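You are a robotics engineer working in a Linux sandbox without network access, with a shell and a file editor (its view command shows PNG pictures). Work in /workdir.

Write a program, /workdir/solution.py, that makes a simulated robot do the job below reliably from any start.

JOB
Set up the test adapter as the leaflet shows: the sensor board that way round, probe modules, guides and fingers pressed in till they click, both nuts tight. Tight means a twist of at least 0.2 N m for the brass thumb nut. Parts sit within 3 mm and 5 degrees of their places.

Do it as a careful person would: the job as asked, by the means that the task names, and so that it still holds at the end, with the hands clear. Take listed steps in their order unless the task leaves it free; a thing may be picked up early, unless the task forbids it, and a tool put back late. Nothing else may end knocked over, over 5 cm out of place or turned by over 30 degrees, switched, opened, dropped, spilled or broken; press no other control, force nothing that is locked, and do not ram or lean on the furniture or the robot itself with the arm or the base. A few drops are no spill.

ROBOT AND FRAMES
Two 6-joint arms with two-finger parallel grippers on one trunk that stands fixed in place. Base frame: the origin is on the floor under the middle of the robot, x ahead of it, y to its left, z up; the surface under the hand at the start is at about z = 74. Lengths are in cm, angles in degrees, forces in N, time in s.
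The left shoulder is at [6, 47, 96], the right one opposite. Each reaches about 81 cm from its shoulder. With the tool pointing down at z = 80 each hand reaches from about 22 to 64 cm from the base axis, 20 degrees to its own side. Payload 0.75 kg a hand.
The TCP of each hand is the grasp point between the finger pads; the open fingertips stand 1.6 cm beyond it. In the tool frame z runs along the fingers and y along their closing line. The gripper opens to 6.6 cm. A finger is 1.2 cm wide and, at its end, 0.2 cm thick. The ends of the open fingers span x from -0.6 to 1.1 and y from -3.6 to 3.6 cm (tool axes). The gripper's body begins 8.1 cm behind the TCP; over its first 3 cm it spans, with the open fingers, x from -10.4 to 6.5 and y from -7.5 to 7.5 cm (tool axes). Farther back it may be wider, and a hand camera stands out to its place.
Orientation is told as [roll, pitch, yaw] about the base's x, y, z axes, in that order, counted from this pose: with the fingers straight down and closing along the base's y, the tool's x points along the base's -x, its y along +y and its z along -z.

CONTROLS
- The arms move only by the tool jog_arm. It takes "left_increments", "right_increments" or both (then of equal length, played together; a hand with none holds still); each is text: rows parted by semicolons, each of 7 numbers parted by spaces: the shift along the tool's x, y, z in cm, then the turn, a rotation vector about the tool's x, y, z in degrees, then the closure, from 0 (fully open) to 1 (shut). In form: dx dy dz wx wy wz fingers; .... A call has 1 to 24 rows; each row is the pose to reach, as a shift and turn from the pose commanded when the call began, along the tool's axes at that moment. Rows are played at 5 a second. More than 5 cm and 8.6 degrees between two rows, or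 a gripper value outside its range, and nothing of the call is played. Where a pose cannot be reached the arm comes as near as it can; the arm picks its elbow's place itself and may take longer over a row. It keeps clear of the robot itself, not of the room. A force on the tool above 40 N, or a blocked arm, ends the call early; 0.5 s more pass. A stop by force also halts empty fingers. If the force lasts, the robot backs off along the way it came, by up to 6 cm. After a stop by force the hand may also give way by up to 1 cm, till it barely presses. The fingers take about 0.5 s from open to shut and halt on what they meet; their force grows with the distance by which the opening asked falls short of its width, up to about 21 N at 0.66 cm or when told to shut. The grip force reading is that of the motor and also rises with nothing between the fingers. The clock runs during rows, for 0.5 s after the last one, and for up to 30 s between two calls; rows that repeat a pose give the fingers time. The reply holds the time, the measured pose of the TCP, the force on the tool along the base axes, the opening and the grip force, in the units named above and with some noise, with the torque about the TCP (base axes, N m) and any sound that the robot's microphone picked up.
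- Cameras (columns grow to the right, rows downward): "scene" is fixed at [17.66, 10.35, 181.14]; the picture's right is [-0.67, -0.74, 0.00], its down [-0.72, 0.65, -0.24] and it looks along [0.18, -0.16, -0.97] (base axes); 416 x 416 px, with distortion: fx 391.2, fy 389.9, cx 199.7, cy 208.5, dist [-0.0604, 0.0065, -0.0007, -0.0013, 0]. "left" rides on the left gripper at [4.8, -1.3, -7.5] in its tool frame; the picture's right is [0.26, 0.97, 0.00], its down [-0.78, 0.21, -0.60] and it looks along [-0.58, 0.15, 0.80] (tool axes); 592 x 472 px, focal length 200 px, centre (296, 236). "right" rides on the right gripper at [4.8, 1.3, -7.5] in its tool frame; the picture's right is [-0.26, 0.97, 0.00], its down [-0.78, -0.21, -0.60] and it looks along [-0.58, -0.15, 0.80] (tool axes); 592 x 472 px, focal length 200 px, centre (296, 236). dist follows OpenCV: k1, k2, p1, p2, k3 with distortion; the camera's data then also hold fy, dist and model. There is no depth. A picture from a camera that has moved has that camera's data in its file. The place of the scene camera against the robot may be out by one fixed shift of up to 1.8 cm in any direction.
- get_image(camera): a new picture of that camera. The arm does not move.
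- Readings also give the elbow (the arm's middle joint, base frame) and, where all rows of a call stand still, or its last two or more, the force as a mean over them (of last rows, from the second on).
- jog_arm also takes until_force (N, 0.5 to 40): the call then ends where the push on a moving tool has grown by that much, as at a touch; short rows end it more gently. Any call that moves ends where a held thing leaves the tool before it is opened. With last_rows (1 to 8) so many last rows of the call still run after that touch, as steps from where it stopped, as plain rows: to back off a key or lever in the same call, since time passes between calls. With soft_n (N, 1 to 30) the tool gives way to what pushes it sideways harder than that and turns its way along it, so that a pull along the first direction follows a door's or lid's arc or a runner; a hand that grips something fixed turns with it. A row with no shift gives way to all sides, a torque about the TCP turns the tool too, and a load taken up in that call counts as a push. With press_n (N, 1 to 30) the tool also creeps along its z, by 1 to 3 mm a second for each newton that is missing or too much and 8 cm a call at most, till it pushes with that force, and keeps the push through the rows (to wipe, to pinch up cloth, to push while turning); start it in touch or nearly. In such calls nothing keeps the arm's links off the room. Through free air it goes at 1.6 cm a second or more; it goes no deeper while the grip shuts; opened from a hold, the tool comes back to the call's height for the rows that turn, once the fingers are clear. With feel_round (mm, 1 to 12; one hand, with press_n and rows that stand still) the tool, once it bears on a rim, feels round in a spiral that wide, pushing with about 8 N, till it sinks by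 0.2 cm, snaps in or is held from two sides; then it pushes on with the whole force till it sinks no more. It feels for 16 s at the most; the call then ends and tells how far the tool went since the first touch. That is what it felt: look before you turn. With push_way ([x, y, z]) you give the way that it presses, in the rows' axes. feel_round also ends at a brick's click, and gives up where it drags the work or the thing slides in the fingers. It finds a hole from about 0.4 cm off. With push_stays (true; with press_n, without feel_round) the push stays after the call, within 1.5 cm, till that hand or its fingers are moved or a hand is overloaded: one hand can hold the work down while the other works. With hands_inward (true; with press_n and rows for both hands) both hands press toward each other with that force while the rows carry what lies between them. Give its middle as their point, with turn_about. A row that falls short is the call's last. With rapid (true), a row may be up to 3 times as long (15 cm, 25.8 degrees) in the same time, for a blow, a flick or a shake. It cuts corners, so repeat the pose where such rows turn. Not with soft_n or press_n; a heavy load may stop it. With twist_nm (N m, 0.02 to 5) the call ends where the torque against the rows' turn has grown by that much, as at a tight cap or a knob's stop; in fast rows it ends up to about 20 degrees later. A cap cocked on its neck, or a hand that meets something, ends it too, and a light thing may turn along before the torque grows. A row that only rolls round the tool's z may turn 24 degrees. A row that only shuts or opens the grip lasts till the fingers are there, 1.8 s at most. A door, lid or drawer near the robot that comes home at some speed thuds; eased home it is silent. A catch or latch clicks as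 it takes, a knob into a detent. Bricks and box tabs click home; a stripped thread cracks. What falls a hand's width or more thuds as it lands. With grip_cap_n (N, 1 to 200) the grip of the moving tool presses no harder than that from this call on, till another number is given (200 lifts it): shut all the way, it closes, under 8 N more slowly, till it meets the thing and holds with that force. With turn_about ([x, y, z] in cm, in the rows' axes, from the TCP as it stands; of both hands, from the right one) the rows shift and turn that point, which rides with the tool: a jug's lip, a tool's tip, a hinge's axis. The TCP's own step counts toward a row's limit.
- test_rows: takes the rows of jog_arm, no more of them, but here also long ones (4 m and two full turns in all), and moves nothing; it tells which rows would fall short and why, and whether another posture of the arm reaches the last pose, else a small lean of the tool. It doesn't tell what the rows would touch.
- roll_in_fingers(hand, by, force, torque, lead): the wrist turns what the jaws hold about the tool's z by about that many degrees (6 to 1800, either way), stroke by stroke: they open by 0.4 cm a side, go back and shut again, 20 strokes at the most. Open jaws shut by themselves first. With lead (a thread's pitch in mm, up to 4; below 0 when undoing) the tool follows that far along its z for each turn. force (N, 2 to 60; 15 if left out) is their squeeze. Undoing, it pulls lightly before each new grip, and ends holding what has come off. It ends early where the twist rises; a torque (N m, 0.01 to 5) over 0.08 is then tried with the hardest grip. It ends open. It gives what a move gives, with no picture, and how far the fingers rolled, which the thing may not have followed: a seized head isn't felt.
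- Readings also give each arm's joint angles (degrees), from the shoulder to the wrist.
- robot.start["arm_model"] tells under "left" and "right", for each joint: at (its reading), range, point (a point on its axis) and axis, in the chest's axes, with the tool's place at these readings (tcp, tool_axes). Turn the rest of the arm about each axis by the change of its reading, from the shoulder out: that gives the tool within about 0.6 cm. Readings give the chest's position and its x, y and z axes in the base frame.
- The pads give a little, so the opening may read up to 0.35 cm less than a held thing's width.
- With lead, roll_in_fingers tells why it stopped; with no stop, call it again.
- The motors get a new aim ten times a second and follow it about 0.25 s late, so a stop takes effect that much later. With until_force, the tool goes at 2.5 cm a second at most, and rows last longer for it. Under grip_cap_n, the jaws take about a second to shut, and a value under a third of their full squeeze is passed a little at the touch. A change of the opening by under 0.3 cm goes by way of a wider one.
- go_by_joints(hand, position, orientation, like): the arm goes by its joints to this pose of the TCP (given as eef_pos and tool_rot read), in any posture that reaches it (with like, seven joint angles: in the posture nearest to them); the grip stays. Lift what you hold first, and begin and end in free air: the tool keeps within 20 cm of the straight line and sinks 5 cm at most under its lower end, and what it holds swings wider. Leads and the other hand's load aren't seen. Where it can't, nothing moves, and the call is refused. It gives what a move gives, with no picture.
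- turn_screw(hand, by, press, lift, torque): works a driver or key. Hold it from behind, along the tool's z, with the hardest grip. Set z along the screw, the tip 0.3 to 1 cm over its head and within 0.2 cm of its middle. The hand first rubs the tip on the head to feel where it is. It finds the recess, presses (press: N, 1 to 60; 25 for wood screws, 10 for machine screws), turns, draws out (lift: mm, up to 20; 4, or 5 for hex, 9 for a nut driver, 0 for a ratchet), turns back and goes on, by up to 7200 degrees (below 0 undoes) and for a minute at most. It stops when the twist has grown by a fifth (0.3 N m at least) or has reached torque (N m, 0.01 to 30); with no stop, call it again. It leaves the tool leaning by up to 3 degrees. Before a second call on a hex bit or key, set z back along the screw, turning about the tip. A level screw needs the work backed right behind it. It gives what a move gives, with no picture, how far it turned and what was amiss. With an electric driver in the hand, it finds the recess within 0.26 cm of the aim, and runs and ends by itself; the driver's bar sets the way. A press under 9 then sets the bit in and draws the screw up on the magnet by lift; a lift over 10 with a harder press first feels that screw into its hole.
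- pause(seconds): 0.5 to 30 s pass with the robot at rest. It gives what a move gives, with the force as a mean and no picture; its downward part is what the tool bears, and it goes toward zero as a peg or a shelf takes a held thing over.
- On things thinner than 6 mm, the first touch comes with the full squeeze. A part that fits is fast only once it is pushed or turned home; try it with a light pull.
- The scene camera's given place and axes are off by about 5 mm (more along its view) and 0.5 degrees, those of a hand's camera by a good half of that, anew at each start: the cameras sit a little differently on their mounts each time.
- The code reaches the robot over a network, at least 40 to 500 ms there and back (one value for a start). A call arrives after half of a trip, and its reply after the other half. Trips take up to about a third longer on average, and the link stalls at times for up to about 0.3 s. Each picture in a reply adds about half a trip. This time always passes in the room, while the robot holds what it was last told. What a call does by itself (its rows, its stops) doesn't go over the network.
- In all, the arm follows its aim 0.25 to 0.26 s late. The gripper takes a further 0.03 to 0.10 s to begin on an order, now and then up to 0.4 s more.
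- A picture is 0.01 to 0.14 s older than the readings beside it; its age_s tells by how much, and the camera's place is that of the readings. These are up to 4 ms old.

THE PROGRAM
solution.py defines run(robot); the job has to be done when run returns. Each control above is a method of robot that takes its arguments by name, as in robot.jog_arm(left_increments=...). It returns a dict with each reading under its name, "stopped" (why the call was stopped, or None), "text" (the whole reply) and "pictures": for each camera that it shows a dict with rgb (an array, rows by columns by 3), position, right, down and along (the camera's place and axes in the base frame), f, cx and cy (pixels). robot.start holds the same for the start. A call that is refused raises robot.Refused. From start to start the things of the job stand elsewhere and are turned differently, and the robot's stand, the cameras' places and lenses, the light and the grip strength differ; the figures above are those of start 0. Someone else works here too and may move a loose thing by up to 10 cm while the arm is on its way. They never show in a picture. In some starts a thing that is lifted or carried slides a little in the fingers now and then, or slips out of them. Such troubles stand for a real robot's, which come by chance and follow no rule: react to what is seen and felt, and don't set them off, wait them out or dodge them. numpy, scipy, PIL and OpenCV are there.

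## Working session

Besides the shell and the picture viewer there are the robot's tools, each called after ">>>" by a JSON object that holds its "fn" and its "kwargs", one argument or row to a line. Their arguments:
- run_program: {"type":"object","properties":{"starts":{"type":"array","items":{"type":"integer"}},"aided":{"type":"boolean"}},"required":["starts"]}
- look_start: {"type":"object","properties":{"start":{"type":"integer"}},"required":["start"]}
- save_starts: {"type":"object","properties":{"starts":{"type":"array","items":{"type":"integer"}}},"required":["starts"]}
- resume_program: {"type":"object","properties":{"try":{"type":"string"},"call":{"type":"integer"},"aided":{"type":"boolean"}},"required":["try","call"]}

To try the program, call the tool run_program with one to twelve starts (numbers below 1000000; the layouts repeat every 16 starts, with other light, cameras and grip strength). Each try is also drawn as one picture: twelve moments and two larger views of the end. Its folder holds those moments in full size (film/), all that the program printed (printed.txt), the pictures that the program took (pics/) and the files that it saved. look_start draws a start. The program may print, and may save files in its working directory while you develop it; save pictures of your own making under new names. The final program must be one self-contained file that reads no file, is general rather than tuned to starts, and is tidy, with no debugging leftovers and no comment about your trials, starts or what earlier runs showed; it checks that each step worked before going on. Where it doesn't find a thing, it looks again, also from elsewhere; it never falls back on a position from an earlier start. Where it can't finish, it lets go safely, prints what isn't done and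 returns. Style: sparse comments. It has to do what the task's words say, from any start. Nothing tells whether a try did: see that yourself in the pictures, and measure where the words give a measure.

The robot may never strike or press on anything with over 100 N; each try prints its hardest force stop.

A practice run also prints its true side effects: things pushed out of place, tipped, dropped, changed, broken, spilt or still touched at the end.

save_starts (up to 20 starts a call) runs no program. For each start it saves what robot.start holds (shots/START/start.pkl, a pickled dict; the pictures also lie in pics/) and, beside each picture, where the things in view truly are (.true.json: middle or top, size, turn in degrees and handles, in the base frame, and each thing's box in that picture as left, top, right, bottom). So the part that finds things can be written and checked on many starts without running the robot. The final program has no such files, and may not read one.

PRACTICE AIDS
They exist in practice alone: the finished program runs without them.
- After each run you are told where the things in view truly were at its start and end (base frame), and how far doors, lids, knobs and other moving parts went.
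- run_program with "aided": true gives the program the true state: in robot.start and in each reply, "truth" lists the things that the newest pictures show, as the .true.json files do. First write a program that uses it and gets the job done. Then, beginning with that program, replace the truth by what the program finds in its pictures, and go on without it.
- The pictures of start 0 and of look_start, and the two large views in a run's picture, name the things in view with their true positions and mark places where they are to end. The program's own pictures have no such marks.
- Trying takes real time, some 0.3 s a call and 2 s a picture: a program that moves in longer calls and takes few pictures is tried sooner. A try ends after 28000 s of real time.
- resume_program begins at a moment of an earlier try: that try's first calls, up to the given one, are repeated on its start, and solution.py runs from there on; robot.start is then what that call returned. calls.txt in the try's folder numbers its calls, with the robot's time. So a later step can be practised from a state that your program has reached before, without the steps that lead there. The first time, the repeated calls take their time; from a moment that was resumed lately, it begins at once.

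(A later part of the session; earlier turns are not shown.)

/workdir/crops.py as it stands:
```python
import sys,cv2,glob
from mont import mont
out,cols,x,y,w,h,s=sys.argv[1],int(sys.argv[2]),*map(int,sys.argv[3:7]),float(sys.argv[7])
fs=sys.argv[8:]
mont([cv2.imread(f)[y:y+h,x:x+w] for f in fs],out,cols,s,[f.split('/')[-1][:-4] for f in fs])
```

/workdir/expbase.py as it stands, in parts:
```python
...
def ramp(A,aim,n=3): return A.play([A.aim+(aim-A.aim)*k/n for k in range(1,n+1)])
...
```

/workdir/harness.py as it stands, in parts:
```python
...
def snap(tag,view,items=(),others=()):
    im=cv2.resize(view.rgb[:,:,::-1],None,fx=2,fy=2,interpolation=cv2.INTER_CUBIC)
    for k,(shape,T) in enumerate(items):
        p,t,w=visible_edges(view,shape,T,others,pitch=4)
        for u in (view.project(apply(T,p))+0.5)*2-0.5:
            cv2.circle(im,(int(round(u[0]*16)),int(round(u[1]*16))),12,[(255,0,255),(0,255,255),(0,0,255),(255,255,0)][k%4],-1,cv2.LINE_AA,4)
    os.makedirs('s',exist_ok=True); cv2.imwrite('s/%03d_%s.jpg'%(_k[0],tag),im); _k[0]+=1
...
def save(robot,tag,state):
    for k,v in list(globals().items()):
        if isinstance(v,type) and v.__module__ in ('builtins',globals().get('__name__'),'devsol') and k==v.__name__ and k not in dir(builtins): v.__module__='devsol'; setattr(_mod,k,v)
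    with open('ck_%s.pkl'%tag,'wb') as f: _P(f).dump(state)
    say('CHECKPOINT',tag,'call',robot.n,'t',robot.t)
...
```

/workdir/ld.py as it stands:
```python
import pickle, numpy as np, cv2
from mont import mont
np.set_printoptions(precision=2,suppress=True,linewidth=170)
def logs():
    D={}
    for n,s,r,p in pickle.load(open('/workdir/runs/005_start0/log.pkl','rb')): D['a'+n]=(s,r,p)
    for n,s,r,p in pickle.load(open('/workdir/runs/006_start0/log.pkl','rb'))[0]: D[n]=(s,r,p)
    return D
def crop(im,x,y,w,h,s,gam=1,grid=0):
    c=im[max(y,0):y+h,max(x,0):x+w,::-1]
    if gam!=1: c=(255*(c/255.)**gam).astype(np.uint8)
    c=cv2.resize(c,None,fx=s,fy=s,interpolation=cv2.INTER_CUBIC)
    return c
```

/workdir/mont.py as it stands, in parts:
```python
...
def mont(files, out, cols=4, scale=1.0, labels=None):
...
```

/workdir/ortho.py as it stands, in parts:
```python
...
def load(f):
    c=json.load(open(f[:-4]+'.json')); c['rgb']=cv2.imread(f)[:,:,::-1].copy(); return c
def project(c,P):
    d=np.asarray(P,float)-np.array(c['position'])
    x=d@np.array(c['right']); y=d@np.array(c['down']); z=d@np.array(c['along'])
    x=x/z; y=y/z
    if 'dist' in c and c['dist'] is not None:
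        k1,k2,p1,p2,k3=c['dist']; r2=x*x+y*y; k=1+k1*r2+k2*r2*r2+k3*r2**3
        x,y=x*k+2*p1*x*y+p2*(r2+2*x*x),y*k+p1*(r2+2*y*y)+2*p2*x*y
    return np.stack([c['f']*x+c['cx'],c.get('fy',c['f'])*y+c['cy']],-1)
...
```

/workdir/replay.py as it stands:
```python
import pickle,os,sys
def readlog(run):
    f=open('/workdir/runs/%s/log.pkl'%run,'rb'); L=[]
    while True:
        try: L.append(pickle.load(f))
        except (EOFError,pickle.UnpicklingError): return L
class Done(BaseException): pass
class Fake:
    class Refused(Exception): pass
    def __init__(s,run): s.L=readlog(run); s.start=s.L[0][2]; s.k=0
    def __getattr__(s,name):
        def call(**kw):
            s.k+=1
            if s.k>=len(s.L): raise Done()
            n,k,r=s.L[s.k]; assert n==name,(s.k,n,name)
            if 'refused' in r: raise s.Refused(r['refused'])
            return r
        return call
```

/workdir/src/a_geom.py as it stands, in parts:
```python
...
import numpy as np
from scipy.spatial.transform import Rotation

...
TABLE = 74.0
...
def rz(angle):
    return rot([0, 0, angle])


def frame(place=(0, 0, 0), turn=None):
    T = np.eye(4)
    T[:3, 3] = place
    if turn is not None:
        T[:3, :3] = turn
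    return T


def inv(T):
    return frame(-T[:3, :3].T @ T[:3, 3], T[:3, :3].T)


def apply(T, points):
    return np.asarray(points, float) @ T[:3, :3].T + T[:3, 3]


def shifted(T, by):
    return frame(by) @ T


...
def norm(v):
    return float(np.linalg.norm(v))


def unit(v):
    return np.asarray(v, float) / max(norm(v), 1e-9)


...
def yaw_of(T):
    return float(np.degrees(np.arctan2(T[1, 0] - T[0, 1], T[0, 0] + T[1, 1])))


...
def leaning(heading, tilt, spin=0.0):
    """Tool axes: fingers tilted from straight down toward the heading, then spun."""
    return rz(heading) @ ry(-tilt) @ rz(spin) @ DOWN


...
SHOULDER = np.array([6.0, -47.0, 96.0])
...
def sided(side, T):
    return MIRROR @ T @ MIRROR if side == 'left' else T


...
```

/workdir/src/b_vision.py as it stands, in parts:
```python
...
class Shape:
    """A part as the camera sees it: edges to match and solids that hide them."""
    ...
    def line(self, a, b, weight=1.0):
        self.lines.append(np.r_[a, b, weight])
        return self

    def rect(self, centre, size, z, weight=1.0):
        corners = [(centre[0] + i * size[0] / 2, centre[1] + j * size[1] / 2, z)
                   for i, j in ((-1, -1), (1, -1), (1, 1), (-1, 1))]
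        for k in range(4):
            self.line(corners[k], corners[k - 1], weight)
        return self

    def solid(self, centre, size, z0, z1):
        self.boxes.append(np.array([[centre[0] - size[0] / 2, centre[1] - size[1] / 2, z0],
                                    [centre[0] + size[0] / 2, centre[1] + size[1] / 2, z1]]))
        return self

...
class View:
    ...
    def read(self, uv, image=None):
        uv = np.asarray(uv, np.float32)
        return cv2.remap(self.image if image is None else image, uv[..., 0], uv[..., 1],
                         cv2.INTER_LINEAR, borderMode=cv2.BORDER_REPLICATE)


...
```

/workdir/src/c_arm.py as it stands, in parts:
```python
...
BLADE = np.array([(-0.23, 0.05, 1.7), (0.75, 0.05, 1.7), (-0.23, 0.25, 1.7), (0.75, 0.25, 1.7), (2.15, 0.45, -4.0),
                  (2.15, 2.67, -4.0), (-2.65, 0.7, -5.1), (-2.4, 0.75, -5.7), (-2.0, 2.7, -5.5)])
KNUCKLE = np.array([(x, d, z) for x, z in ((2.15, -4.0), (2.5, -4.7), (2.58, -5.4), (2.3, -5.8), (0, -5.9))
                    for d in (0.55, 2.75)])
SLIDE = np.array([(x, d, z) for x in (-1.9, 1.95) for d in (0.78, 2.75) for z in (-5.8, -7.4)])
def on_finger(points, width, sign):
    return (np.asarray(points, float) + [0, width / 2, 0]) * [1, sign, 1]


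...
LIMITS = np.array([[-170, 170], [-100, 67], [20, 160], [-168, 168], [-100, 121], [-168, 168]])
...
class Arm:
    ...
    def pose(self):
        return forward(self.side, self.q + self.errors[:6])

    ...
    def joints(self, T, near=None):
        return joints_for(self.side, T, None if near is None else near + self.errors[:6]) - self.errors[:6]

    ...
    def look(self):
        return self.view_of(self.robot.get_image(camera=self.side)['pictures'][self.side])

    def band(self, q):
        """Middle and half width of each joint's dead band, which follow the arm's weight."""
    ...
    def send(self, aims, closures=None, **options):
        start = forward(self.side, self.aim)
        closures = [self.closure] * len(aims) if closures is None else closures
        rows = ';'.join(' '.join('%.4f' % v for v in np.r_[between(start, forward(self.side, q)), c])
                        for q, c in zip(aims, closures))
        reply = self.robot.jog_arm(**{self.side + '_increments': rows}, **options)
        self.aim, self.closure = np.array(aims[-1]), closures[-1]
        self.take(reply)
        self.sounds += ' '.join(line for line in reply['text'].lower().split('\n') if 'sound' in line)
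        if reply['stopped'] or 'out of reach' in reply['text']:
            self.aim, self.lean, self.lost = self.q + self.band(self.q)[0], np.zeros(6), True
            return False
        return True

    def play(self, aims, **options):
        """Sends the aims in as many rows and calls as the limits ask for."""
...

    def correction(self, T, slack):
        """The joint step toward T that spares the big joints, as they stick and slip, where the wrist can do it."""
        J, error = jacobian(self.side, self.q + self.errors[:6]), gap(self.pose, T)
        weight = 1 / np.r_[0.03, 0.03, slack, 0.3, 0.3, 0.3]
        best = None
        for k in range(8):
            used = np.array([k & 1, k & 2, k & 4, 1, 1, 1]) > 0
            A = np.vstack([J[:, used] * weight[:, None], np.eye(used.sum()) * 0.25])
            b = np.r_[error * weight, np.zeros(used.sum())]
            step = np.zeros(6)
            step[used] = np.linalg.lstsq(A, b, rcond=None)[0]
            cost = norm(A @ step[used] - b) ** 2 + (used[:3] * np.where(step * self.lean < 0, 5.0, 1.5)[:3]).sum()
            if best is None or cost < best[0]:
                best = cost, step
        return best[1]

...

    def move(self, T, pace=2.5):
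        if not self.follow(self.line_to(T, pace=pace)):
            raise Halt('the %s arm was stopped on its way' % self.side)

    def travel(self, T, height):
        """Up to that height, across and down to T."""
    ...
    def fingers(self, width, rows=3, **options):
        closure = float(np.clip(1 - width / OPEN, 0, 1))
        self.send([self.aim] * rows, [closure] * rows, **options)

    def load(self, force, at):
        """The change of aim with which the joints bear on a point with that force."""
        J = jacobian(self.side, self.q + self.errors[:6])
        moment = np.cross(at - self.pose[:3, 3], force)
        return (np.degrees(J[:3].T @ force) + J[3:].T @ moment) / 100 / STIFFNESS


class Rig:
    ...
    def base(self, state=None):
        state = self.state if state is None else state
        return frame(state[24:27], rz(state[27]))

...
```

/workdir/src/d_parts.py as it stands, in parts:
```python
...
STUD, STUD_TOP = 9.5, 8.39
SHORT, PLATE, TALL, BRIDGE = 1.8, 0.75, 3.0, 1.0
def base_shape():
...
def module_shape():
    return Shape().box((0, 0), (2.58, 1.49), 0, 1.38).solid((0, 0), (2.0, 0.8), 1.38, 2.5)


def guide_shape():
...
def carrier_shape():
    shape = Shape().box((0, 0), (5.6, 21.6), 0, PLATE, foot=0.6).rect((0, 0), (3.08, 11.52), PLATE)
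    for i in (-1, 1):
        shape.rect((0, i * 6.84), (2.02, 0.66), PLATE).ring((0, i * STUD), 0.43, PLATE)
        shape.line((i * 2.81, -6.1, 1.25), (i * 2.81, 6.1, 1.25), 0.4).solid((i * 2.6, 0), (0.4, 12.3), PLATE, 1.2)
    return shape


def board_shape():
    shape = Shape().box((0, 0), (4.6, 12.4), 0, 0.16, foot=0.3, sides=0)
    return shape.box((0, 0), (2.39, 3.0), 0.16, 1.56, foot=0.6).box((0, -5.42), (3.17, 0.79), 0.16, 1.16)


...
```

View /workdir/start0/pics/000_scene.png

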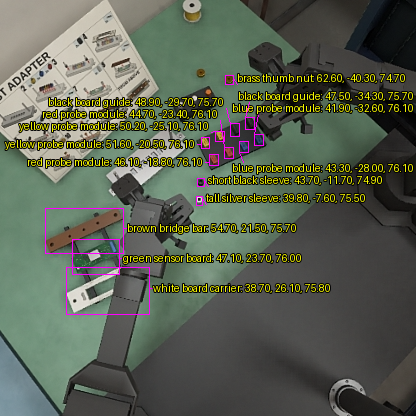

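```bash
cd /workdir; ls shots/0 shots/0/pics; python3 -c "
import json
d=json.load(open('shots/0/pics/'+[f for f in __import__('os').listdir('shots/0/pics') if 'scene.true' in f][0]))
print(json.dumps(d)[:5000])
"; ls runs; cat dev.py mont.py ortho.py; nproc; free -g
```

```text
shots/0:
pics
start.pkl

shots/0/pics:
000_left.json
000_left.png
000_left.true.json
000_right.json
000_right.png
000_right.true.json
000_scene.json
000_scene.png
000_scene.true.json
{"time_s": 0.0, "things": [{"name": "white board carrier", "centre": [38.7, 26.1, 75.8], "size": [21.6, 5.6, 1.3], "yaw": -106.0, "tilt": 0, "foot_top_z": [75.2, 76.4], "box": [66, 267, 149, 314]}, {"name": "green sensor board", "centre": [47.1, 23.7, 76.0], "size": [12.4, 4.6, 1.6], "yaw": -106.0, "tilt": 0, "foot_top_z": [75.2, 76.8], "box": [72, 239, 119, 274]}, {"name": "brown bridge bar", "centre": [54.7, 21.5, 75.7], "size": [21.6, 3.6, 1.0], "yaw": -106.0, "tilt": 0, "foot_top_z": [75.2, 76.2], "box": [45, 208, 123, 253]}, {"name": "short black sleeve", "centre": [43.7, -11.7, 74.9], "size": [1.8, 1.8, 1.8], "yaw": -129.0, "tilt": 0, "foot_top_z": [74.0, 75.8], "box": [197, 178, 204, 186]}, {"name": "tall silver sleeve", "centre": [43.5, -0.1, 75.5], "size": [1.8, 1.8, 3.0], "yaw": -101.0, "tilt": 0, "foot_top_z": [74.0, 77.0]}, {"name": "short black sleeve", "centre": [50.0, 2.5, 74.9], "size": [1.8, 1.8, 1.8], "yaw": -61.0, "tilt": 0, "foot_top_z": [74.0, 75.8]}, {"name": "tall silver sleeve", "centre": [39.8, -7.6, 75.5], "size": [1.8, 1.8, 3.0], "yaw": -73.0, "tilt": 0, "foot_top_z": [74.0, 77.0], "box": [196, 196, 202, 205]}, {"name": "red probe module", "centre": [46.1, -18.8, 76.1], "size": [1.5, 2.6, 3.2], "yaw": -107.0, "tilt": 0, "foot_top_z": [74.5, 77.7], "box": [209, 154, 218, 165]}, {"name": "blue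 probe module", "centre": [43.3, -28.0, 76.1], "size": [1.5, 2.6, 3.2], "yaw": -107.0, "tilt": 0, "foot_top_z": [74.5, 77.7], "box": [239, 141, 248, 152]}, {"name": "yellow probe module", "centre": [51.6, -20.5, 76.1], "size": [1.5, 2.6, 3.2], "yaw": -107.0, "tilt": 0, "foot_top_z": [74.5, 77.7], "box": [201, 137, 209, 148]}, {"name": "yellow probe module", "centre": [50.2, -25.1, 76.1], "size": [1.5, 2.6, 3.2], "yaw": -107.0, "tilt": 0, "foot_top_z": [74.5, 77.7], "box": [215, 131, 224, 141]}, {"name": "red probe module", "centre": [44.7, -23.4, 76.1], "size": [1.5, 2.6, 3.2], "yaw": -107.0, "tilt": 0, "foot_top_z": [74.5, 77.7], "box": [224, 147, 233, 158]}, {"name": "blue probe module", "centre": [41.9, -32.6, 76.1], "size": [1.5, 2.6, 3.2], "yaw": -107.0, "tilt": 0, "foot_top_z": [74.5, 77.7], "box": [254, 134, 263, 145]}, {"name": "black board guide", "centre": [48.9, -29.7, 75.7], "size": [1.2, 3.2, 2.2], "yaw": -107.0, "tilt": 0, "foot_top_z": [74.6, 76.8], "box": [230, 123, 239, 136]}, {"name": "brass thumb nut", "centre": [62.6, -40.3, 74.7], "size": [2.6, 2.6, 1.4], "yaw": -94.0, "tilt": 0, "foot_top_z": [74.0, 75.4], "box": [225, 75, 233, 84]}, {"name": "black board guide", "centre": [47.5, -34.3, 75.7], "size": [1.2, 3.2, 2.2], "yaw": -107.0, "tilt": 0, "foot_top_z": [74.6, 76.8], "box": [245, 117, 254, 129]}]}
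003_start0
004_start1
004_start2
004_start3
004_start4
004_start5
004_start6
004_start7
004_start8
005_start0
006_start0
007_start0
008_start0
008_start1
008_start2
008_start3
009_start0
010_start0
011_start0
012_start0
013_start0
014_start0
015_start0
016_start0
017_start0
018_start0
import glob, numpy as np
np.set_printoptions(precision=2,suppress=True,linewidth=170)
for _f in sorted(glob.glob('/workdir/src/*.py')): exec(compile(open(_f).read(),_f,'exec'))
from ld import *
def draw(view,items,s=2,box=None,gam=1,others=()):
    im=view.rgb[:,:,::-1]
    if gam!=1: im=(255*(im/255.)**gam).astype(np.uint8)
    x0,y0,w,h=box or (0,0,im.shape[1],im.shape[0])
    im=cv2.resize(im[y0:y0+h,x0:x0+w],None,fx=s,fy=s,interpolation=cv2.INTER_CUBIC)
    for k,(shape,T) in enumerate(items):
        p,t,w=visible_edges(view,shape,T,others,pitch=3)
        for u in (view.project(apply(T,p))+0.5-[x0,y0])*s-0.5:
            cv2.circle(im,(int(round(u[0]*16)),int(round(u[1]*16))),10,[(0,0,255),(255,0,255),(0,255,255),(255,255,0)][k%4],-1,cv2.LINE_AA,4)
    return im
def back(view,uv,z):
    d=view.pose[:3,:3]@np.r_[(np.array(uv)-view.centre)/view.focal,1]; o=view.pose[:3,3]
    return o+d*(z-o[2])/d[2]
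def darkmask(view):
    g=cv2.GaussianBlur(view.rgb.max(2),(0,0),1)<75
    g=cv2.morphologyEx(g.astype(np.uint8),cv2.MORPH_OPEN,np.ones((5,5),np.uint8))
    n,l=cv2.connectedComponents(g); m=np.isin(l,[x for x in set(l[-3,:]) if x])
    view.free[cv2.dilate(m.astype(np.uint8),np.ones((11,11),np.uint8))>0]=0
import sys, cv2, numpy as np
def mont(files, out, cols=4, scale=1.0, labels=None):
    ims=[cv2.imread(f) if isinstance(f,str) else f for f in files]
    ims=[cv2.resize(i,None,fx=scale,fy=scale,interpolation=cv2.INTER_CUBIC) for i in ims]
    h=max(i.shape[0] for i in ims); w=max(i.shape[1] for i in ims)
    rows=(len(ims)+cols-1)//cols
    M=np.zeros((rows*h,cols*w,3),np.uint8)
    for k,i in enumerate(ims):
        r,c=divmod(k,cols); M[r*h:r*h+i.shape[0],c*w:c*w+i.shape[1]]=i
        l=labels[k] if labels else (files[k].split('/')[-1] if isinstance(files[k],str) else str(k))
        cv2.putText(M,str(l),(c*w+3,r*h+14),0,0.45,(0,255,255),1)
    cv2.imwrite(out,M)
if __name__=='__main__':
    mont(sys.argv[4:],sys.argv[1],int(sys.argv[2]),float(sys.argv[3]))
import numpy as np, cv2, json, glob
def load(f):
    c=json.load(open(f[:-4]+'.json')); c['rgb']=cv2.imread(f)[:,:,::-1].copy(); return c
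def project(c,P):
    d=np.asarray(P,float)-np.array(c['position'])
    x=d@np.array(c['right']); y=d@np.array(c['down']); z=d@np.array(c['along'])
    x=x/z; y=y/z
    if 'dist' in c and c['dist'] is not None:
        k1,k2,p1,p2,k3=c['dist']; r2=x*x+y*y; k=1+k1*r2+k2*r2*r2+k3*r2**3
        x,y=x*k+2*p1*x*y+p2*(r2+2*x*x),y*k+p1*(r2+2*y*y)+2*p2*x*y
    return np.stack([c['f']*x+c['cx'],c.get('fy',c['f'])*y+c['cy']],-1)
def ortho(c,z,x0=85,x1=28,y0=48,y1=-55,res=0.2):
    X,Y=np.meshgrid(np.arange(x0,x1,-res),np.arange(y0,y1,-res),indexing='ij')
    uv=project(c,np.stack([X,Y,np.full_like(X,z)],-1)).astype(np.float32)
    return cv2.remap(c['rgb'],uv[...,0]-.5,uv[...,1]-.5,cv2.INTER_CUBIC)
2
               total        used        free      shared  buff/cache   available
Mem:               3           0           3           0           0           3
Swap:              0           0           0
```

```bash
cd /workdir; python3 - <<'E'
import json
for s in range(16):
    d=json.load(open(f'shots/{s}/pics/000_scene.true.json'))['things']
    o=[]
    for t in d:
        n=t['name']
        if any(k in n for k in('carrier','sensor','bridge','finger','base','nut')): o.append('%s(%.0f,%.0f,%.0f)'%(n.split()[-1][:4],*t['centre'][:2],t['yaw']))
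    print(s,' '.join(o))
E
cat > exp.py <<'E'
def run(robot):
    robot=Spy(robot); w=load(robot,'018_start0','calib'); L,A=w.L,w.A
    V=[]
    A.travel(frame((45,-10,92),leaning(0,0)),95)
    L.travel(frame((43,10,100),leaning(-90,50)),100); V.append((L.look(),A.pose,A.width))
    A.travel(frame((45,-10,92),leaning(-45,0)),92); V.append((L.look(),A.pose,A.width))
    A.travel(frame((45,-10,92),leaning(-90,0)),92); V.append((L.look(),A.pose,A.width))
    A.fingers(1.5,4);V.append((L.look(),A.pose,A.width))
    A.travel(frame((45,-10,92),leaning(0,0)),92);V.append((L.look(),A.pose,A.width))
    for k,(v,P,wd) in enumerate(V):
        sh=Shape().box((-1.95,0),(16.9,15),-11.1,-8.1); sh.boxes=[]
        snap('g',v,[(sh,P)])
    save(robot,'views',V)
E
```

```text
0 carr(39,26,-106) boar(47,24,-106) bar(55,22,-106) nut(63,-40,-94)
1 carr(42,26,-72) boar(51,29,-72) bar(58,32,-72) nut(64,-37,-87)
2 carr(40,23,-61) boar(47,28,-61) bar(54,32,-61) nut(56,-32,-77)
3 carr(48,32,-107) boar(56,30,-107) bar(64,28,-107) nut(71,-36,-65)
4 carr(50,26,-98) boar(59,25,-98) bar(67,24,-98) nut(58,-29,-77)
5 carr(43,24,-97) boar(52,23,-97) bar(60,22,-97) nut(68,-37,-120)
6 carr(54,29,-88) boar(63,29,-88) bar(71,29,-88) nut(73,-34,-104)
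7 carr(59,24,-57) boar(67,29,-57) bar(73,34,-57) nut(59,-27,-125)
8 carr(46,32,-125) boar(53,27,-125) bar(60,22,-125) nut(70,-42,-65)
9 carr(49,18,-74) boar(58,21,-74) bar(65,23,-74) nut(57,-31,-78)
10 carr(40,25,-84) boar(49,26,-84) bar(56,27,-84) nut(75,-31,-112)
11 carr(36,29,-109) boar(45,26,-109) bar(52,24,-109) nut(70,-38,-86)
12 carr(38,23,-65) boar(46,27,-65) bar(54,30,-65) nut(76,-38,-122)
13 carr(47,31,-94) boar(56,30,-94) bar(64,30,-94) nut(64,-38,-86)
14 carr(43,19,-66) boar(51,22,-66) bar(58,26,-66) nut(63,-38,-109)
15 carr(41,30,-127) boar(48,25,-127) bar(54,20,-127) nut(67,-41,-102)
```

>>> {"fn": "resume_program", "kwargs": {
  "try": "018_start0",
  "call": 17
}}

```text
start 0: the program ran to its end; ended at 70 s after 14 calls; force stops 0; side effects: none; picture: runs/019_start0/film.png
truly, at the start (base frame, cm): white board carrier middle [38.7, 26.1, 75.8], turned -106.0 degrees; green sensor board middle [47.1, 23.7, 76.0], turned -106.0 degrees; brown bridge bar middle [54.7, 21.5, 75.7], turned -106.0 degrees; short black sleeve middle [43.7, -11.7, 74.9], turned -129.0 degrees; tall silver sleeve middle [43.5, -0.1, 75.5], turned -101.0 degrees; short black sleeve middle [50.0, 2.5, 74.9], turned -61.0 degrees; tall silver sleeve middle [39.8, -7.6, 75.5], turned -73.0 degrees; red probe module middle [46.1, -18.8, 76.1], turned -107.0 degrees; blue probe module middle [43.3, -28.0, 76.1], turned -107.0 degrees; yellow probe module middle [51.6, -20.5, 76.1], turned -107.0 degrees; yellow probe module middle [50.2, -25.1, 76.1], turned -107.0 degrees; red probe module middle [44.7, -23.4, 76.1], turned -107.0 degrees; blue probe module middle [41.9, -32.6, 76.1], turned -107.0 degrees; black board guide middle [48.9,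 -29.7, 75.7], turned -107.0 degrees; brass thumb nut middle [62.6, -40.3, 74.7], turned -94.0 degrees; black board guide middle [47.5, -34.3, 75.7], turned -107.0 degrees
truly, at the end (base frame, cm): white board carrier middle [38.7, 26.1, 75.8], turned -106.0 degrees; green sensor board middle [47.1, 23.7, 76.0], turned -106.0 degrees; brown bridge bar middle [54.7, 21.5, 75.7], turned -106.0 degrees; short black sleeve middle [43.7, -11.7, 74.9], turned -129.0 degrees; tall silver sleeve middle [43.5, -0.1, 75.5], turned -101.0 degrees; short black sleeve middle [50.0, 2.5, 74.9], turned -61.0 degrees; tall silver sleeve middle [39.8, -7.6, 75.5], turned -73.0 degrees; red probe module middle [46.1, -18.8, 76.1], turned -107.0 degrees; blue probe module middle [43.3, -28.0, 76.1], turned -107.0 degrees; yellow probe module middle [51.6, -20.5, 76.1], turned -107.0 degrees; yellow probe module middle [50.2, -25.1, 76.1], turned -107.0 degrees; red probe module middle [44.7, -23.4, 76.1], turned -107.0 degrees; blue probe module middle [41.9, -32.6, 76.1], turned -107.0 degrees; black board guide middle [48.9, -29.7, 75.7], turned -107.0 degrees; brass thumb nut middle [62.6, -40.3, 74.7], turned -94.0 degrees; black board guide middle [47.5, -34.3, 75.7], turned -107.0 degrees
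```

```bash
cd /workdir; python3 crops.py v/a.png 3 240 60 760 760 0.6 runs/019_start0/s/*.jpg
```

```text
(no output)
```

View /workdir/v/a.png

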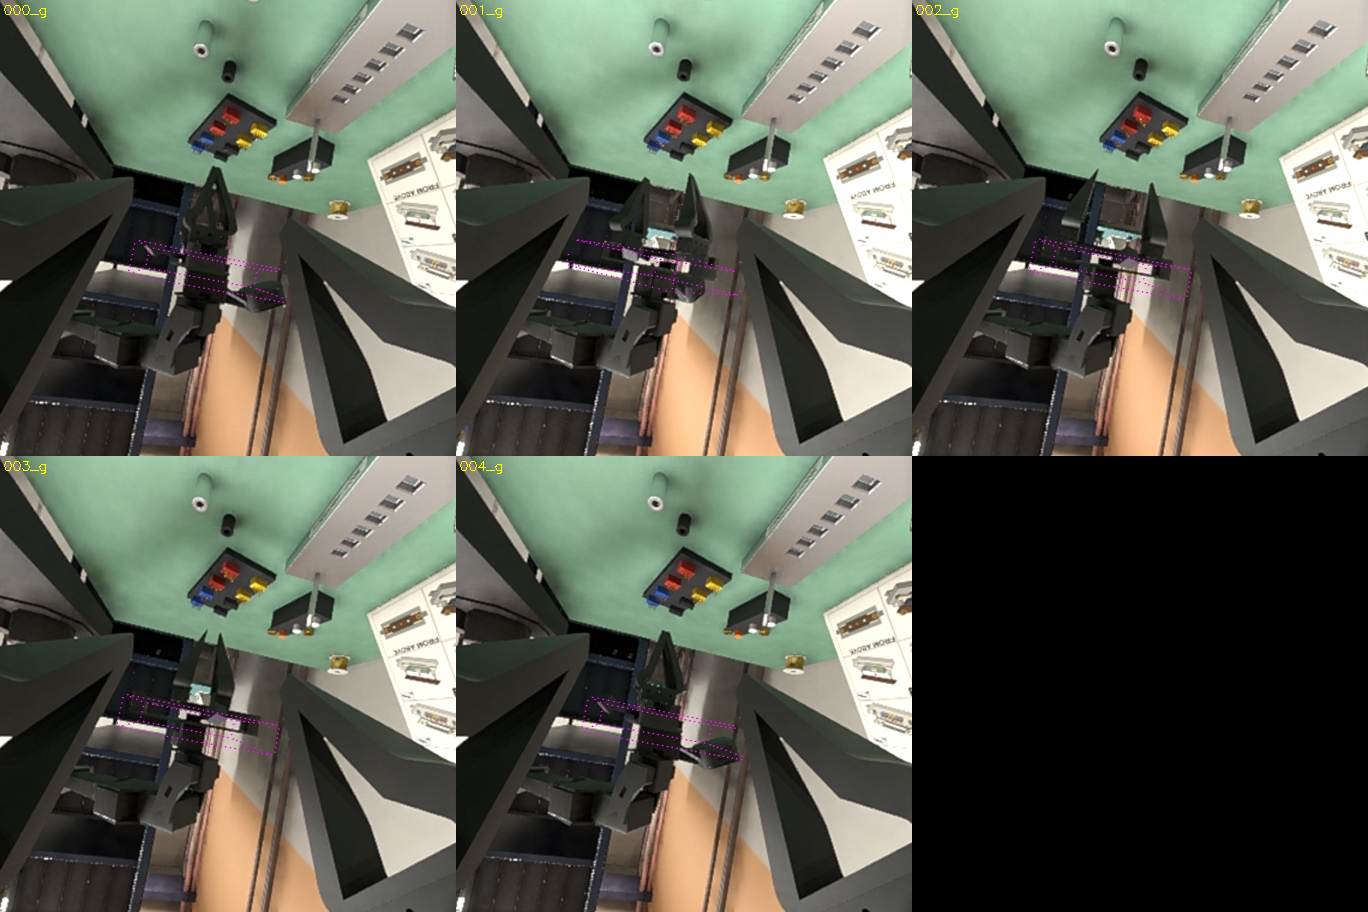

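```bash
cd /workdir; cat > t13.py <<'E'
exec(open('harness.py').read())
from mont import mont
V=load(None,'019_start0','views')
ims=[]
for k,ax in ((0,0),(4,0),(2,1)):
    v,P,wd=V[k]
    a=np.arange(-13,10,.04); z=np.arange(-22,3,.04); A,Z=np.meshgrid(a,z)
    pts=np.stack([A,0*A,Z] if ax==0 else [0*A,A,Z],-1)
    im=v.read(v.project(apply(P,pts)))[:,:,::-1]; im=(255*(im/255).clip(0,1)**.45).astype(np.uint8).copy()
    for t in range(-12,10,2):
        x=int((t+13)/.04); cv2.line(im,(x,0),(x,8),(0,255,255)); cv2.putText(im,str(t),(x-8,34),0,.4,(0,255,255))
        for s in range(-22,3,2): cv2.circle(im,(x,int((s+22)/.04)),1,(0,0,255),-1)
    for s in range(-20,3,2): cv2.putText(im,str(s),(0,int((s+22)/.04)+4),0,.4,(0,255,255))
    ims.append(im); print(apply(inv(P),v.pose[:3,3]))
mont(ims,'v/a.png',3,1)
E
python3 t13.py
```

```text
[ 3.35 28.89 -9.06]
[ 3.26 28.84 -8.94]
[28.86 -3.2  -9.07]
```

View /workdir/v/a.png

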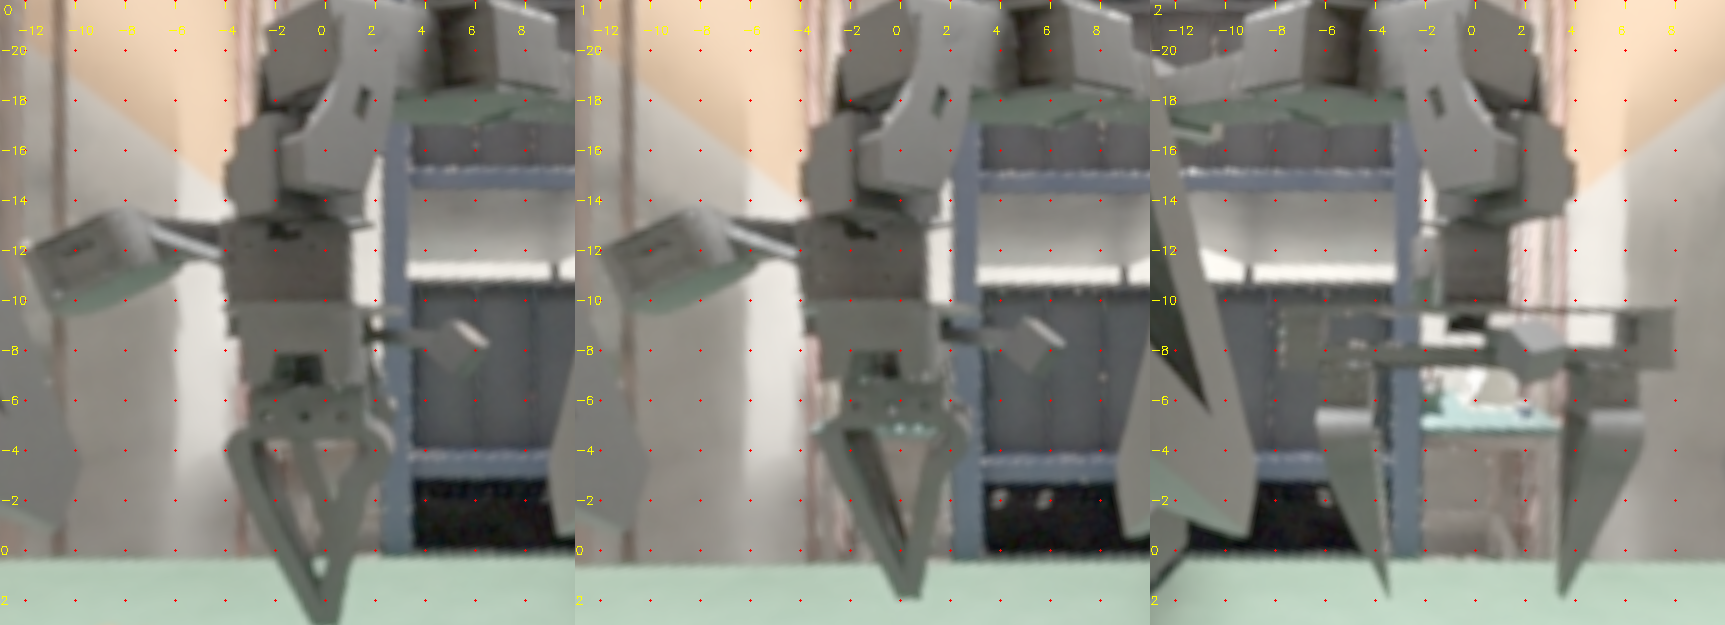

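```bash
cd /workdir
python3 - <<'E'
import re
s=open('src/c_arm.py').read()
a=s.index("    def correction(self, T, slack):"); b=s.index("    def move(self, T, pace=2.5):")
s=s[:a]+s[b:]
s=s.replace("""self.sounds += ' '.join(line for line in reply['text'].lower().split('\\n') if 'sound' in line)""","""self.sounds += str(reply.get('heard') or '')""")
s=s.replace("""    def load(self, force, at):""","""    def ramp(self, aim, rows=3):
        return self.play([self.aim + (aim - self.aim) * k / rows for k in range(1, rows + 1)])

    def relax(self):
        self.ramp(self.q + self.band(self.q)[0], 2)
        self.lean = np.zeros(6)

    def outward(self):
        return unit(np.r_[self.pose[:2, 3] - sided(self.side, frame(SHOULDER))[:2, 3], 0])

    def load(self, force, at):""")
open('src/c_arm.py','w').write(s)
s=open('src/d_parts.py').read()
s=s.replace("""    shape = Shape().box((0, 0), (5.6, 21.6), 0, PLATE, foot=0.6).rect((0, 0), (3.08, 11.52), PLATE)
    for i in (-1, 1):
""","""    shape = Shape().box((0, 0), (5.6, 21.6), 0, PLATE, foot=0.6).rect((0, 0), (3.08, 11.52), PLATE)
    shape.boxes.clear()
    for i in (-1, 1):
        shape.solid((0, i * 8.28), (5.6, 5.04), 0, PLATE).solid((i * 2.17, 0), (1.26, 12.0), 0, PLATE)
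""")
open('src/d_parts.py','w').write(s)
s=open('src/a_geom.py').read()
s=s.replace("from scipy.spatial.transform import Rotation","from scipy.spatial import ConvexHull\nfrom scipy.spatial.transform import Rotation")
open('src/a_geom.py','w').write(s)
E
cat > src/e_plan.py <<'E'


# ------------------------------------------------------------ grips and room

PAD = np.array([0.5, 0.0, 1.3])
TIP_CORNERS = np.array([(-0.6, 0.0, 1.66), (1.1, 0.0, 1.66)])


def corners(xs, ys, zs):
    return np.array([(x, y, z) for x in xs for y in ys for z in zs], float)


def hull(points):
    return np.asarray(points), np.unique(ConvexHull(points).equations.round(5), axis=0)


FINGER = [hull(np.vstack([corners((-0.6, 1.1), (0, 0.25), (1.66,)), BLADE[4:], KNUCKLE])), hull(SLIDE)]
BODY = [hull(corners(*span)) for span in (
    ((-2.3, 2.1), (-7.6, 7.6), (-9.9, -7.3)), ((2.0, 6.6), (0.1, 2.9), (-9.4, -6.8)),
    ((-4.0, 3.2), (-3.4, 3.4), (-23.0, -9.8)), ((-11.5, -4.0), (-2.5, 2.5), (-13.7, -9.3)))]


def skin(shape):
    """Points on the edges and faces of a shape's solids."""
    if not hasattr(shape, 'skin'):
        points = []
        for low, high in shape.boxes:
            for axis in range(3):
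                for step in (0.2, 0.7):
                    spans = [np.linspace(a, b, int((b - a) / step) + 2) if (k == axis) == (step < 0.5) else (a, b)
                             for k, (a, b) in enumerate(zip(low, high))]
                    points.append(corners(*spans))
        for x, y, z0, z1, r in shape.drums:
            turn = np.linspace(0, 2 * np.pi, int(r * 20) + 4)
            points += [np.c_[x + r * np.cos(turn), y + r * np.sin(turn), np.full(len(turn), z)]
                       for z in np.linspace(z0, z1, int((z1 - z0) / 0.35) + 2)]
        shape.skin = np.vstack(points)
    return shape.skin


def distance_to(shape, points):
    nearest = np.full(len(points), np.inf)
    for low, high in shape.boxes:
        nearest = np.minimum(nearest, np.maximum(low - points, points - high).max(1))
    for x, y, z0, z1, r in shape.drums:
        aside = np.hypot(points[:, 0] - x, points[:, 1] - y) - r
        nearest = np.minimum(nearest, np.max([aside, z0 - points[:, 2], points[:, 2] - z1], 0))
    return nearest


class Room:
    """The solids of some things and the table, to keep the hand clear of."""

    def __init__(self, placed):
        self.placed = placed
        self.points = np.vstack([np.zeros((1, 3))] + [apply(T, skin(shape)) for shape, T in placed])

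    def clearance(self, side, T, width):
        """How far the fingers and the hand's body are from the nearest solid."""
        local = apply(inv(T), self.points)
        local = local[(np.abs(local[:, 1]) < 10) & (np.abs(local[:, 0] + 2.5) < 11.5) & (local[:, 2] < 4)]
        near = local[(np.abs(local[:, 0]) < 4) & (local[:, 2] > -9)]
        near[:, 1] = np.abs(near[:, 1]) - width / 2
        back = local[local[:, 2] < -4] * [1, -1 if side == 'left' else 1, 1]
        fingers, body = (min([3.0] + [(points @ faces[:, :3].T + faces[:, 3]).max(1).min() for _, faces in hulls
                                      if len(points)]) for points, hulls in ((near, FINGER), (back, BODY)))
        tips = apply(T, np.vstack([on_finger(FINGER[0][0], width, sign) for sign in (-1, 1)]))
        for shape, pose in self.placed:
            if norm(pose[:2, 3] - T[:2, 3]) < 16:
                fingers = min(fingers, distance_to(shape, apply(inv(pose), tips)).min())
        mirrored = np.vstack([points for points, _ in BODY]) * [1, -1 if side == 'left' else 1, 1]
        return min(fingers, tips[:, 2].min() - TABLE), min(body, apply(T, mirrored)[:, 2].min() - TABLE)


class Grip:
    """A way to hold a thing: the tool's pose in the thing's frame, and the width between the pads."""

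    def __init__(self, point, floor, heading, tilt, width, cost=0.0):
        R = leaning(heading, tilt)
        self.pose = frame(np.r_[point - (R @ PAD)[:2], floor - (TIP_CORNERS @ R.T)[:, 2].min()], R)
        self.heading, self.tilt, self.width, self.cost = heading, tilt, width, cost + (tilt / 45) ** 4


def grips(floor, *ways, point=(0.0, 0.0)):
    return [Grip(np.array(point), floor, heading, tilt, width, cost)
            for heading, width, cost in ways for tilt in range(15, 56, 4)]


def strain(arm, T):
    """How awkward a pose is for the arm; endless where it is out of reach."""
    q = arm.joints(T)
    margin = np.minimum(q - LIMITS[:, 0], LIMITS[:, 1] - q)
    if margin.min() < 1.5:
        return np.inf
    return (max(0, 38 - q[2]) / 10) ** 2 + (max(0, 20 - abs(q[4])) / 10) ** 2 + max(0, 1 - margin.min() / 6) \
        + (q[3] / 130) ** 2 + (q[5] / 170) ** 2


def tightness(fingers, body):
    if fingers < 0.05 or body < 0.35:
        return np.inf
    return 4 * max(0, 0.45 - fingers) + 2 * max(0, 1.3 - body) ** 2
E
cat > t14.py <<'E'
exec(open('harness.py').read())
w=load(None,'018_start0','calib'); B=w.rig.base(); print(B[:3,3],yaw_of(B))
M=module_shape()
def best(arm,gs,seat,room,sym=(0,180),open_=.8,rise=2.5,n=3):
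    out=[]
    for g in gs:
        for s in sym:
            T=seat@frame(turn=rz(s))@g.pose; c=max(strain(arm,T),strain(arm,shifted(T,(0,0,rise))))
            if c<np.inf:
                cl=room.clearance(arm.side,T,g.width+open_); out.append((round(c+g.cost+tightness(*cl),2),g.heading+s,g.tilt,np.round(cl,2).tolist(),arm.joints(T).round().tolist()))
    for o in sorted(out)[:n]: print('   ',arm.side,o)
placed=[(base_shape(),B)]
t=time.time()
for k in range(6):
    seat=B@frame((0,(2.5-k)*1.9,0)); print('slot',k); best(w.A,grips(.3,(0,1.5,0),(60,2.98,0),(90,2.6,0)),seat,Room(placed),n=2); placed.append((M,seat))
print(time.time()-t)
for i,a in ((1,w.L),(1,w.A),(-1,w.A)):
    print('sleeve',i); best(a,grips(.4,(0,1.64,0)),B@frame((0,i*STUD,0)),Room(placed),range(-90,91,15),rise=10,n=2)
seat=B@frame((0,0,SHORT)); print('carrier'); best(w.L,grips(-.2,(0,5.04,0),point=(0,8.28)),seat,Room(placed+[(carrier_shape(),seat)]),rise=8.5); placed.append((carrier_shape(),seat))
for i in (1,-1):
    seat=B@frame((0,i*6.84,2.55)); print('guide',i); best(w.A,grips(.2,(0,1.2,0),(69.6,3.39,0),(90,3.2,0)),seat,Room(placed)); placed.append((guide_shape(),seat))
seat=B@frame((0,0,2.55)); print('board')
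for a in (w.L,w.A): best(a,grips(.4,(0,3,0),(38.6,3.84,0),(-38.6,3.84,0),(90,2.4,0)),seat,Room(placed+[(board_shape(),seat)]),n=2)
placed.append((board_shape(),seat))
for i,a in ((1,w.L),(-1,w.A)):
    print('tall',i); best(a,grips(1.2,(0,1.64,0)),B@frame((0,i*STUD,2.55)),Room(placed),range(-90,91,15),rise=8,n=2)
seat=B@frame((0,0,5.55))
for s in (0,2,4,6,8):
    print('bar',s)
    best(w.A,grips(-.2,(90,3.6,0),point=(0,-s)),seat,Room(placed),rise=5,n=1); best(w.L,grips(-.2,(-90,3.6,0),point=(0,s)),seat,Room(placed),rise=5,n=1)
E
python3 t14.py
```

```text
Traceback (most recent call last):
  File "/workdir/t14.py", line 2, in <module>
    w=load(None,'018_start0','calib'); B=w.rig.base(); print(B[:3,3],yaw_of(B))
  File "<string>", line 47, in load
  File "<string>", line 38, in find_class
AttributeError: Can't get attribute 'W' on <module 'devsol'>
```

```bash
cd /workdir; sed -i "1a exec(open('expbase.py').read())" t14.py; python3 t14.py
```

```text
[59.09 -3.92 76.29] 0.4709727236390557
slot 0
    right (np.float64(2.54), 60, 47, [0.3, 1.49], [38.0, 64.0, 49.0, 36.0, 30.0, -55.0])
    right (np.float64(3.11), 60, 51, [0.3, 1.01], [37.0, 63.0, 53.0, 50.0, 26.0, -69.0])
slot 1
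    right (np.float64(inf), 60, 39, [-0.07, 1.75], [37.0, 65.0, 44.0, 23.0, 40.0, -43.0])
    right (np.float64(inf), 60, 43, [-0.08, 1.11], [36.0, 63.0, 50.0, 31.0, 34.0, -51.0])
slot 2
    right (np.float64(inf), 60, 35, [-0.1, 1.24], [36.0, 64.0, 44.0, 19.0, 44.0, -41.0])
    right (np.float64(inf), 60, 39, [-0.07, 0.47], [35.0, 62.0, 51.0, 26.0, 38.0, -48.0])
slot 3
    right (np.float64(inf), 0, 39, [-0.49, 2.59], [47.0, 65.0, 44.0, -39.0, 51.0, 61.0])
    right (np.float64(inf), 0, 43, [-0.46, 2.92], [47.0, 63.0, 49.0, -46.0, 48.0, 68.0])
slot 4
    right (np.float64(inf), 0, 31, [-0.51, 2.0], [44.0, 65.0, 41.0, -28.0, 56.0, 50.0])
    right (np.float64(inf), 0, 35, [-0.51, 2.28], [44.0, 62.0, 47.0, -34.0, 51.0, 56.0])
slot 5
    right (np.float64(inf), 0, 27, [-0.51, 1.75], [41.0, 63.0, 43.0, -23.0, 57.0, 46.0])
    right (np.float64(inf), 0, 31, [-0.51, 2.0], [42.0, 61.0, 49.0, -29.0, 52.0, 51.0])
0.0933079719543457
sleeve 1
    left (np.float64(0.43), -45, 31, [0.4, 2.09], [38.0, 59.0, 52.0, 5.0, 39.0, -9.0])
    left (np.float64(0.53), -60, 31, [0.4, 2.09], [35.0, 61.0, 48.0, 17.0, 45.0, -33.0])
sleeve 1
sleeve -1
    right (np.float64(0.29), 0, 19, [0.4, 1.43], [36.0, 60.0, 48.0, -15.0, 60.0, 36.0])
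    right (np.float64(0.29), 15, 19, [0.39, 1.44], [34.0, 57.0, 52.0, -9.0, 55.0, 18.0])
carrier
    left (np.float64(inf), 0, 39, [-0.23, 3.0], [48.0, 65.0, 41.0, -38.0, 52.0, 67.0])
    left (np.float64(inf), 0, 43, [-0.28, 3.0], [49.0, 63.0, 46.0, -45.0, 48.0, 74.0])
    left (np.float64(inf), 0, 47, [-0.28, 3.0], [49.0, 62.0, 50.0, -52.0, 45.0, 81.0])
guide 1
guide -1
    right (np.float64(1.67), 69.6, 23, [0.07, 2.31], [30.0, 60.0, 43.0, 15.0, 63.0, -51.0])
    right (np.float64(1.75), 69.6, 27, [0.08, 2.3], [29.0, 57.0, 50.0, 20.0, 57.0, -55.0])
    right (np.float64(1.89), 69.6, 31, [0.07, 2.32], [28.0, 55.0, 55.0, 25.0, 52.0, -60.0])
board
    left (np.float64(3.31), -38.6, 47, [0.24, 0.75], [46.0, 65.0, 42.0, -13.0, 27.0, 18.0])
    left (np.float64(3.61), -38.6, 51, [0.22, 0.72], [46.0, 63.0, 48.0, -19.0, 19.0, 24.0])
    right (np.float64(1.07), 38.6, 31, [0.24, 1.26], [39.0, 60.0, 45.0, -2.0, 46.0, -4.0])
    right (np.float64(1.33), 38.6, 35, [0.24, 1.06], [39.0, 57.0, 53.0, -2.0, 38.0, -4.0])
tall 1
    left (np.float64(0.22), -45, 27, [0.58, 3.0], [38.0, 59.0, 43.0, 3.0, 51.0, -7.0])
    left (np.float64(0.23), -45, 31, [0.6, 3.0], [38.0, 56.0, 52.0, 4.0, 42.0, -8.0])
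tall -1
    right (np.float64(0.03), 30, 19, [0.56, 3.0], [33.0, 54.0, 53.0, -3.0, 57.0, -2.0])
    right (np.float64(0.05), 15, 19, [0.65, 3.0], [34.0, 55.0, 51.0, -9.0, 59.0, 17.0])
bar 0
bar 2
    right (np.float64(3.99), 90, 51, [1.24, 0.52], [25.0, 65.0, 39.0, 51.0, 65.0, -90.0])
bar 4
    right (np.float64(1.58), 90, 43, [1.64, 2.38], [25.0, 63.0, 39.0, 41.0, 67.0, -84.0])
bar 6
    right (np.float64(0.94), 90, 39, [1.2, 3.0], [25.0, 61.0, 41.0, 37.0, 68.0, -83.0])
bar 8
    right (np.float64(0.66), 90, 35, [1.23, 3.0], [24.0, 60.0, 43.0, 33.0, 69.0, -82.0])
```

```bash
cd /workdir; cat > t15.py <<'E'
exec(open('harness.py').read());exec(open('expbase.py').read())
w=load(None,'018_start0','calib'); B=w.rig.base(); print(w.A.errors,w.L.errors)
def show(tag,a,g,seat):
    print(tag,' '.join('%d:%s'%(x.tilt,a.joints(seat@x.pose)[[1,2,4]].round().astype(int).tolist()) for x in g if x.tilt>=27))
seat=B@frame((0,6.84,2.55))
show('guideL right',w.A,grips(.2,(69.6,3.39,0)),seat)
show('guideL left sq',w.L,grips(.2,(0,3.39,0)),seat)
show('guideL left corner',w.L,grips(.2,(-69.6,3.39,0)),seat)
show('carrier',w.L,grips(-.2,(0,5.04,0),point=(0,8.28)),B@frame((0,0,1.8)))
show('board',w.L,grips(.4,(-38.6,5.04,0)),B@frame((0,0,2.55)))
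show('slot0',w.A,grips(.3,(60,5.04,0)),B@frame((0,4.75,0)))
show('nutL right',w.A,grips(.3,(45,5.04,0)),B@frame((0,9.5,8.4)))
show('pinL right',w.A,grips(.3,(45,5.04,0)),B@frame((0,4.2,10.4)))
E
python3 t15.py; python3 - <<'E'
import pickle
for s in range(16):
    d=pickle.load(open(f'/workdir/shots/{s}/start.pkl','rb')); print(d['arm_model']['right']['joints'][1]['range'] if 'joints' in d['arm_model']['right'] else d['arm_model']['right'].keys(),d['chest position'],end=' | ')
E
```

```text
[-0.31 -0.49  0.2   1.83 -2.48  4.22 -0.19  0.02  0.41  0.11 -0.01  0.08] [-0.87 -0.11 -0.26  1.47  0.06 -2.57  0.01 -0.08 -0.07  0.02  0.02  0.19]
guideL right 27:[77, 11, 72] 31:[77, 11, 68] 35:[78, 11, 64] 39:[79, 11, 61] 43:[77, 15, 55] 47:[71, 31, 45] 51:[68, 38, 40] 55:[67, 44, 36]
guideL left sq 27:[76, 11, 74] 31:[77, 11, 71] 35:[74, 19, 65] 39:[68, 32, 57] 43:[66, 39, 52] 47:[64, 44, 49] 51:[63, 48, 47] 55:[63, 51, 46]
guideL left corner 27:[76, 11, 70] 31:[69, 27, 59] 35:[64, 38, 51] 39:[62, 45, 45] 43:[60, 51, 40] 47:[59, 55, 36] 51:[58, 59, 34] 55:[58, 62, 33]
carrier 27:[77, 11, 73] 31:[72, 23, 64] 35:[67, 34, 57] 39:[65, 41, 52] 43:[63, 46, 48] 47:[62, 50, 45] 51:[62, 54, 44] 55:[62, 56, 43]
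board 27:[76, 11, 66] 31:[77, 11, 61] 35:[77, 11, 57] 39:[78, 11, 52] 43:[68, 33, 36] 47:[65, 42, 27] 51:[63, 48, 19] 55:[62, 53, 12]
slot0 27:[79, 11, 68] 31:[80, 11, 64] 35:[75, 21, 55] 39:[69, 35, 44] 43:[66, 43, 36] 47:[64, 49, 30] 51:[63, 53, 26] 55:[63, 57, 23]
nutL right 27:[72, 11, 73] 31:[72, 11, 69] 35:[73, 11, 64] 39:[73, 11, 60] 43:[74, 11, 55] 47:[65, 32, 40] 51:[61, 41, 30] 55:[59, 47, 21]
pinL right 27:[69, 11, 75] 31:[70, 11, 71] 35:[63, 27, 59] 39:[57, 40, 48] 43:[53, 48, 39] 47:[51, 55, 30] 51:[49, 60, 23] 55:[48, 64, 16]
dict_keys(['at', 'range', 'point', 'axis', 'slides', 'tcp', 'tool_axes']) [-0.02, 0.01, 96.01] | dict_keys(['at', 'range', 'point', 'axis', 'slides', 'tcp', 'tool_axes']) [0.0, -0.0, 96.02] | dict_keys(['at', 'range', 'point', 'axis', 'slides', 'tcp', 'tool_axes']) [0.01, 0.01, 95.99] | dict_keys(['at', 'range', 'point', 'axis', 'slides', 'tcp', 'tool_axes']) [-0.0, -0.01, 96.01] | dict_keys(['at', 'range', 'point', 'axis', 'slides', 'tcp', 'tool_axes']) [-0.01, -0.0, 95.99] | dict_keys(['at', 'range', 'point', 'axis', 'slides', 'tcp', 'tool_axes']) [0.01, 0.0, 95.99] | dict_keys(['at', 'range', 'point', 'axis', 'slides', 'tcp', 'tool_axes']) [0.0, -0.0, 95.99] | dict_keys(['at', 'range', 'point', 'axis', 'slides', 'tcp', 'tool_axes']) [0.0, 0.01, 96.0] | dict_keys(['at', 'range', 'point', 'axis', 'slides', 'tcp', 'tool_axes']) [0.01, -0.01, 96.02] | dict_keys(['at', 'range', 'point', 'axis', 'slides', 'tcp', 'tool_axes']) [0.01, -0.01, 95.99] | dict_keys(['at', 'range', 'point', 'axis', 'slides', 'tcp', 'tool_axes']) [-0.02, 0.0, 96.0] | dict_keys(['at', 'range', 'point', 'axis', 'slides', 'tcp', 'tool_axes']) [-0.01, 0.01, 96.01] | dict_keys(['at', 'range', 'point', 'axis', 'slides', 'tcp', 'tool_axes']) [-0.01, -0.03, 96.0] | dict_keys(['at',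 'range', 'point', 'axis', 'slides', 'tcp', 'tool_axes']) [-0.0, 0.01, 95.99] | dict_keys(['at', 'range', 'point', 'axis', 'slides', 'tcp', 'tool_axes']) [-0.0, -0.01, 95.98] | dict_keys(['at', 'range', 'point', 'axis', 'slides', 'tcp', 'tool_axes']) [-0.0, 0.02, 96.01] | 
```

```bash
cd /workdir; python3 - <<'E'
from replay import readlog
from mont import mont
import cv2,numpy as np
L=[r['pictures']['right']['rgb'][:,:,::-1] for n,k,r in readlog('018_start0') if n=='get_image' and 'right' in r['pictures']]
print(len(L))
mont([L[k][90:330,170:470].copy() for k in (3,4,5,12,len(L)-4,len(L)-1)],'v/a.png',3,1.8)
E
```

```text
27
```

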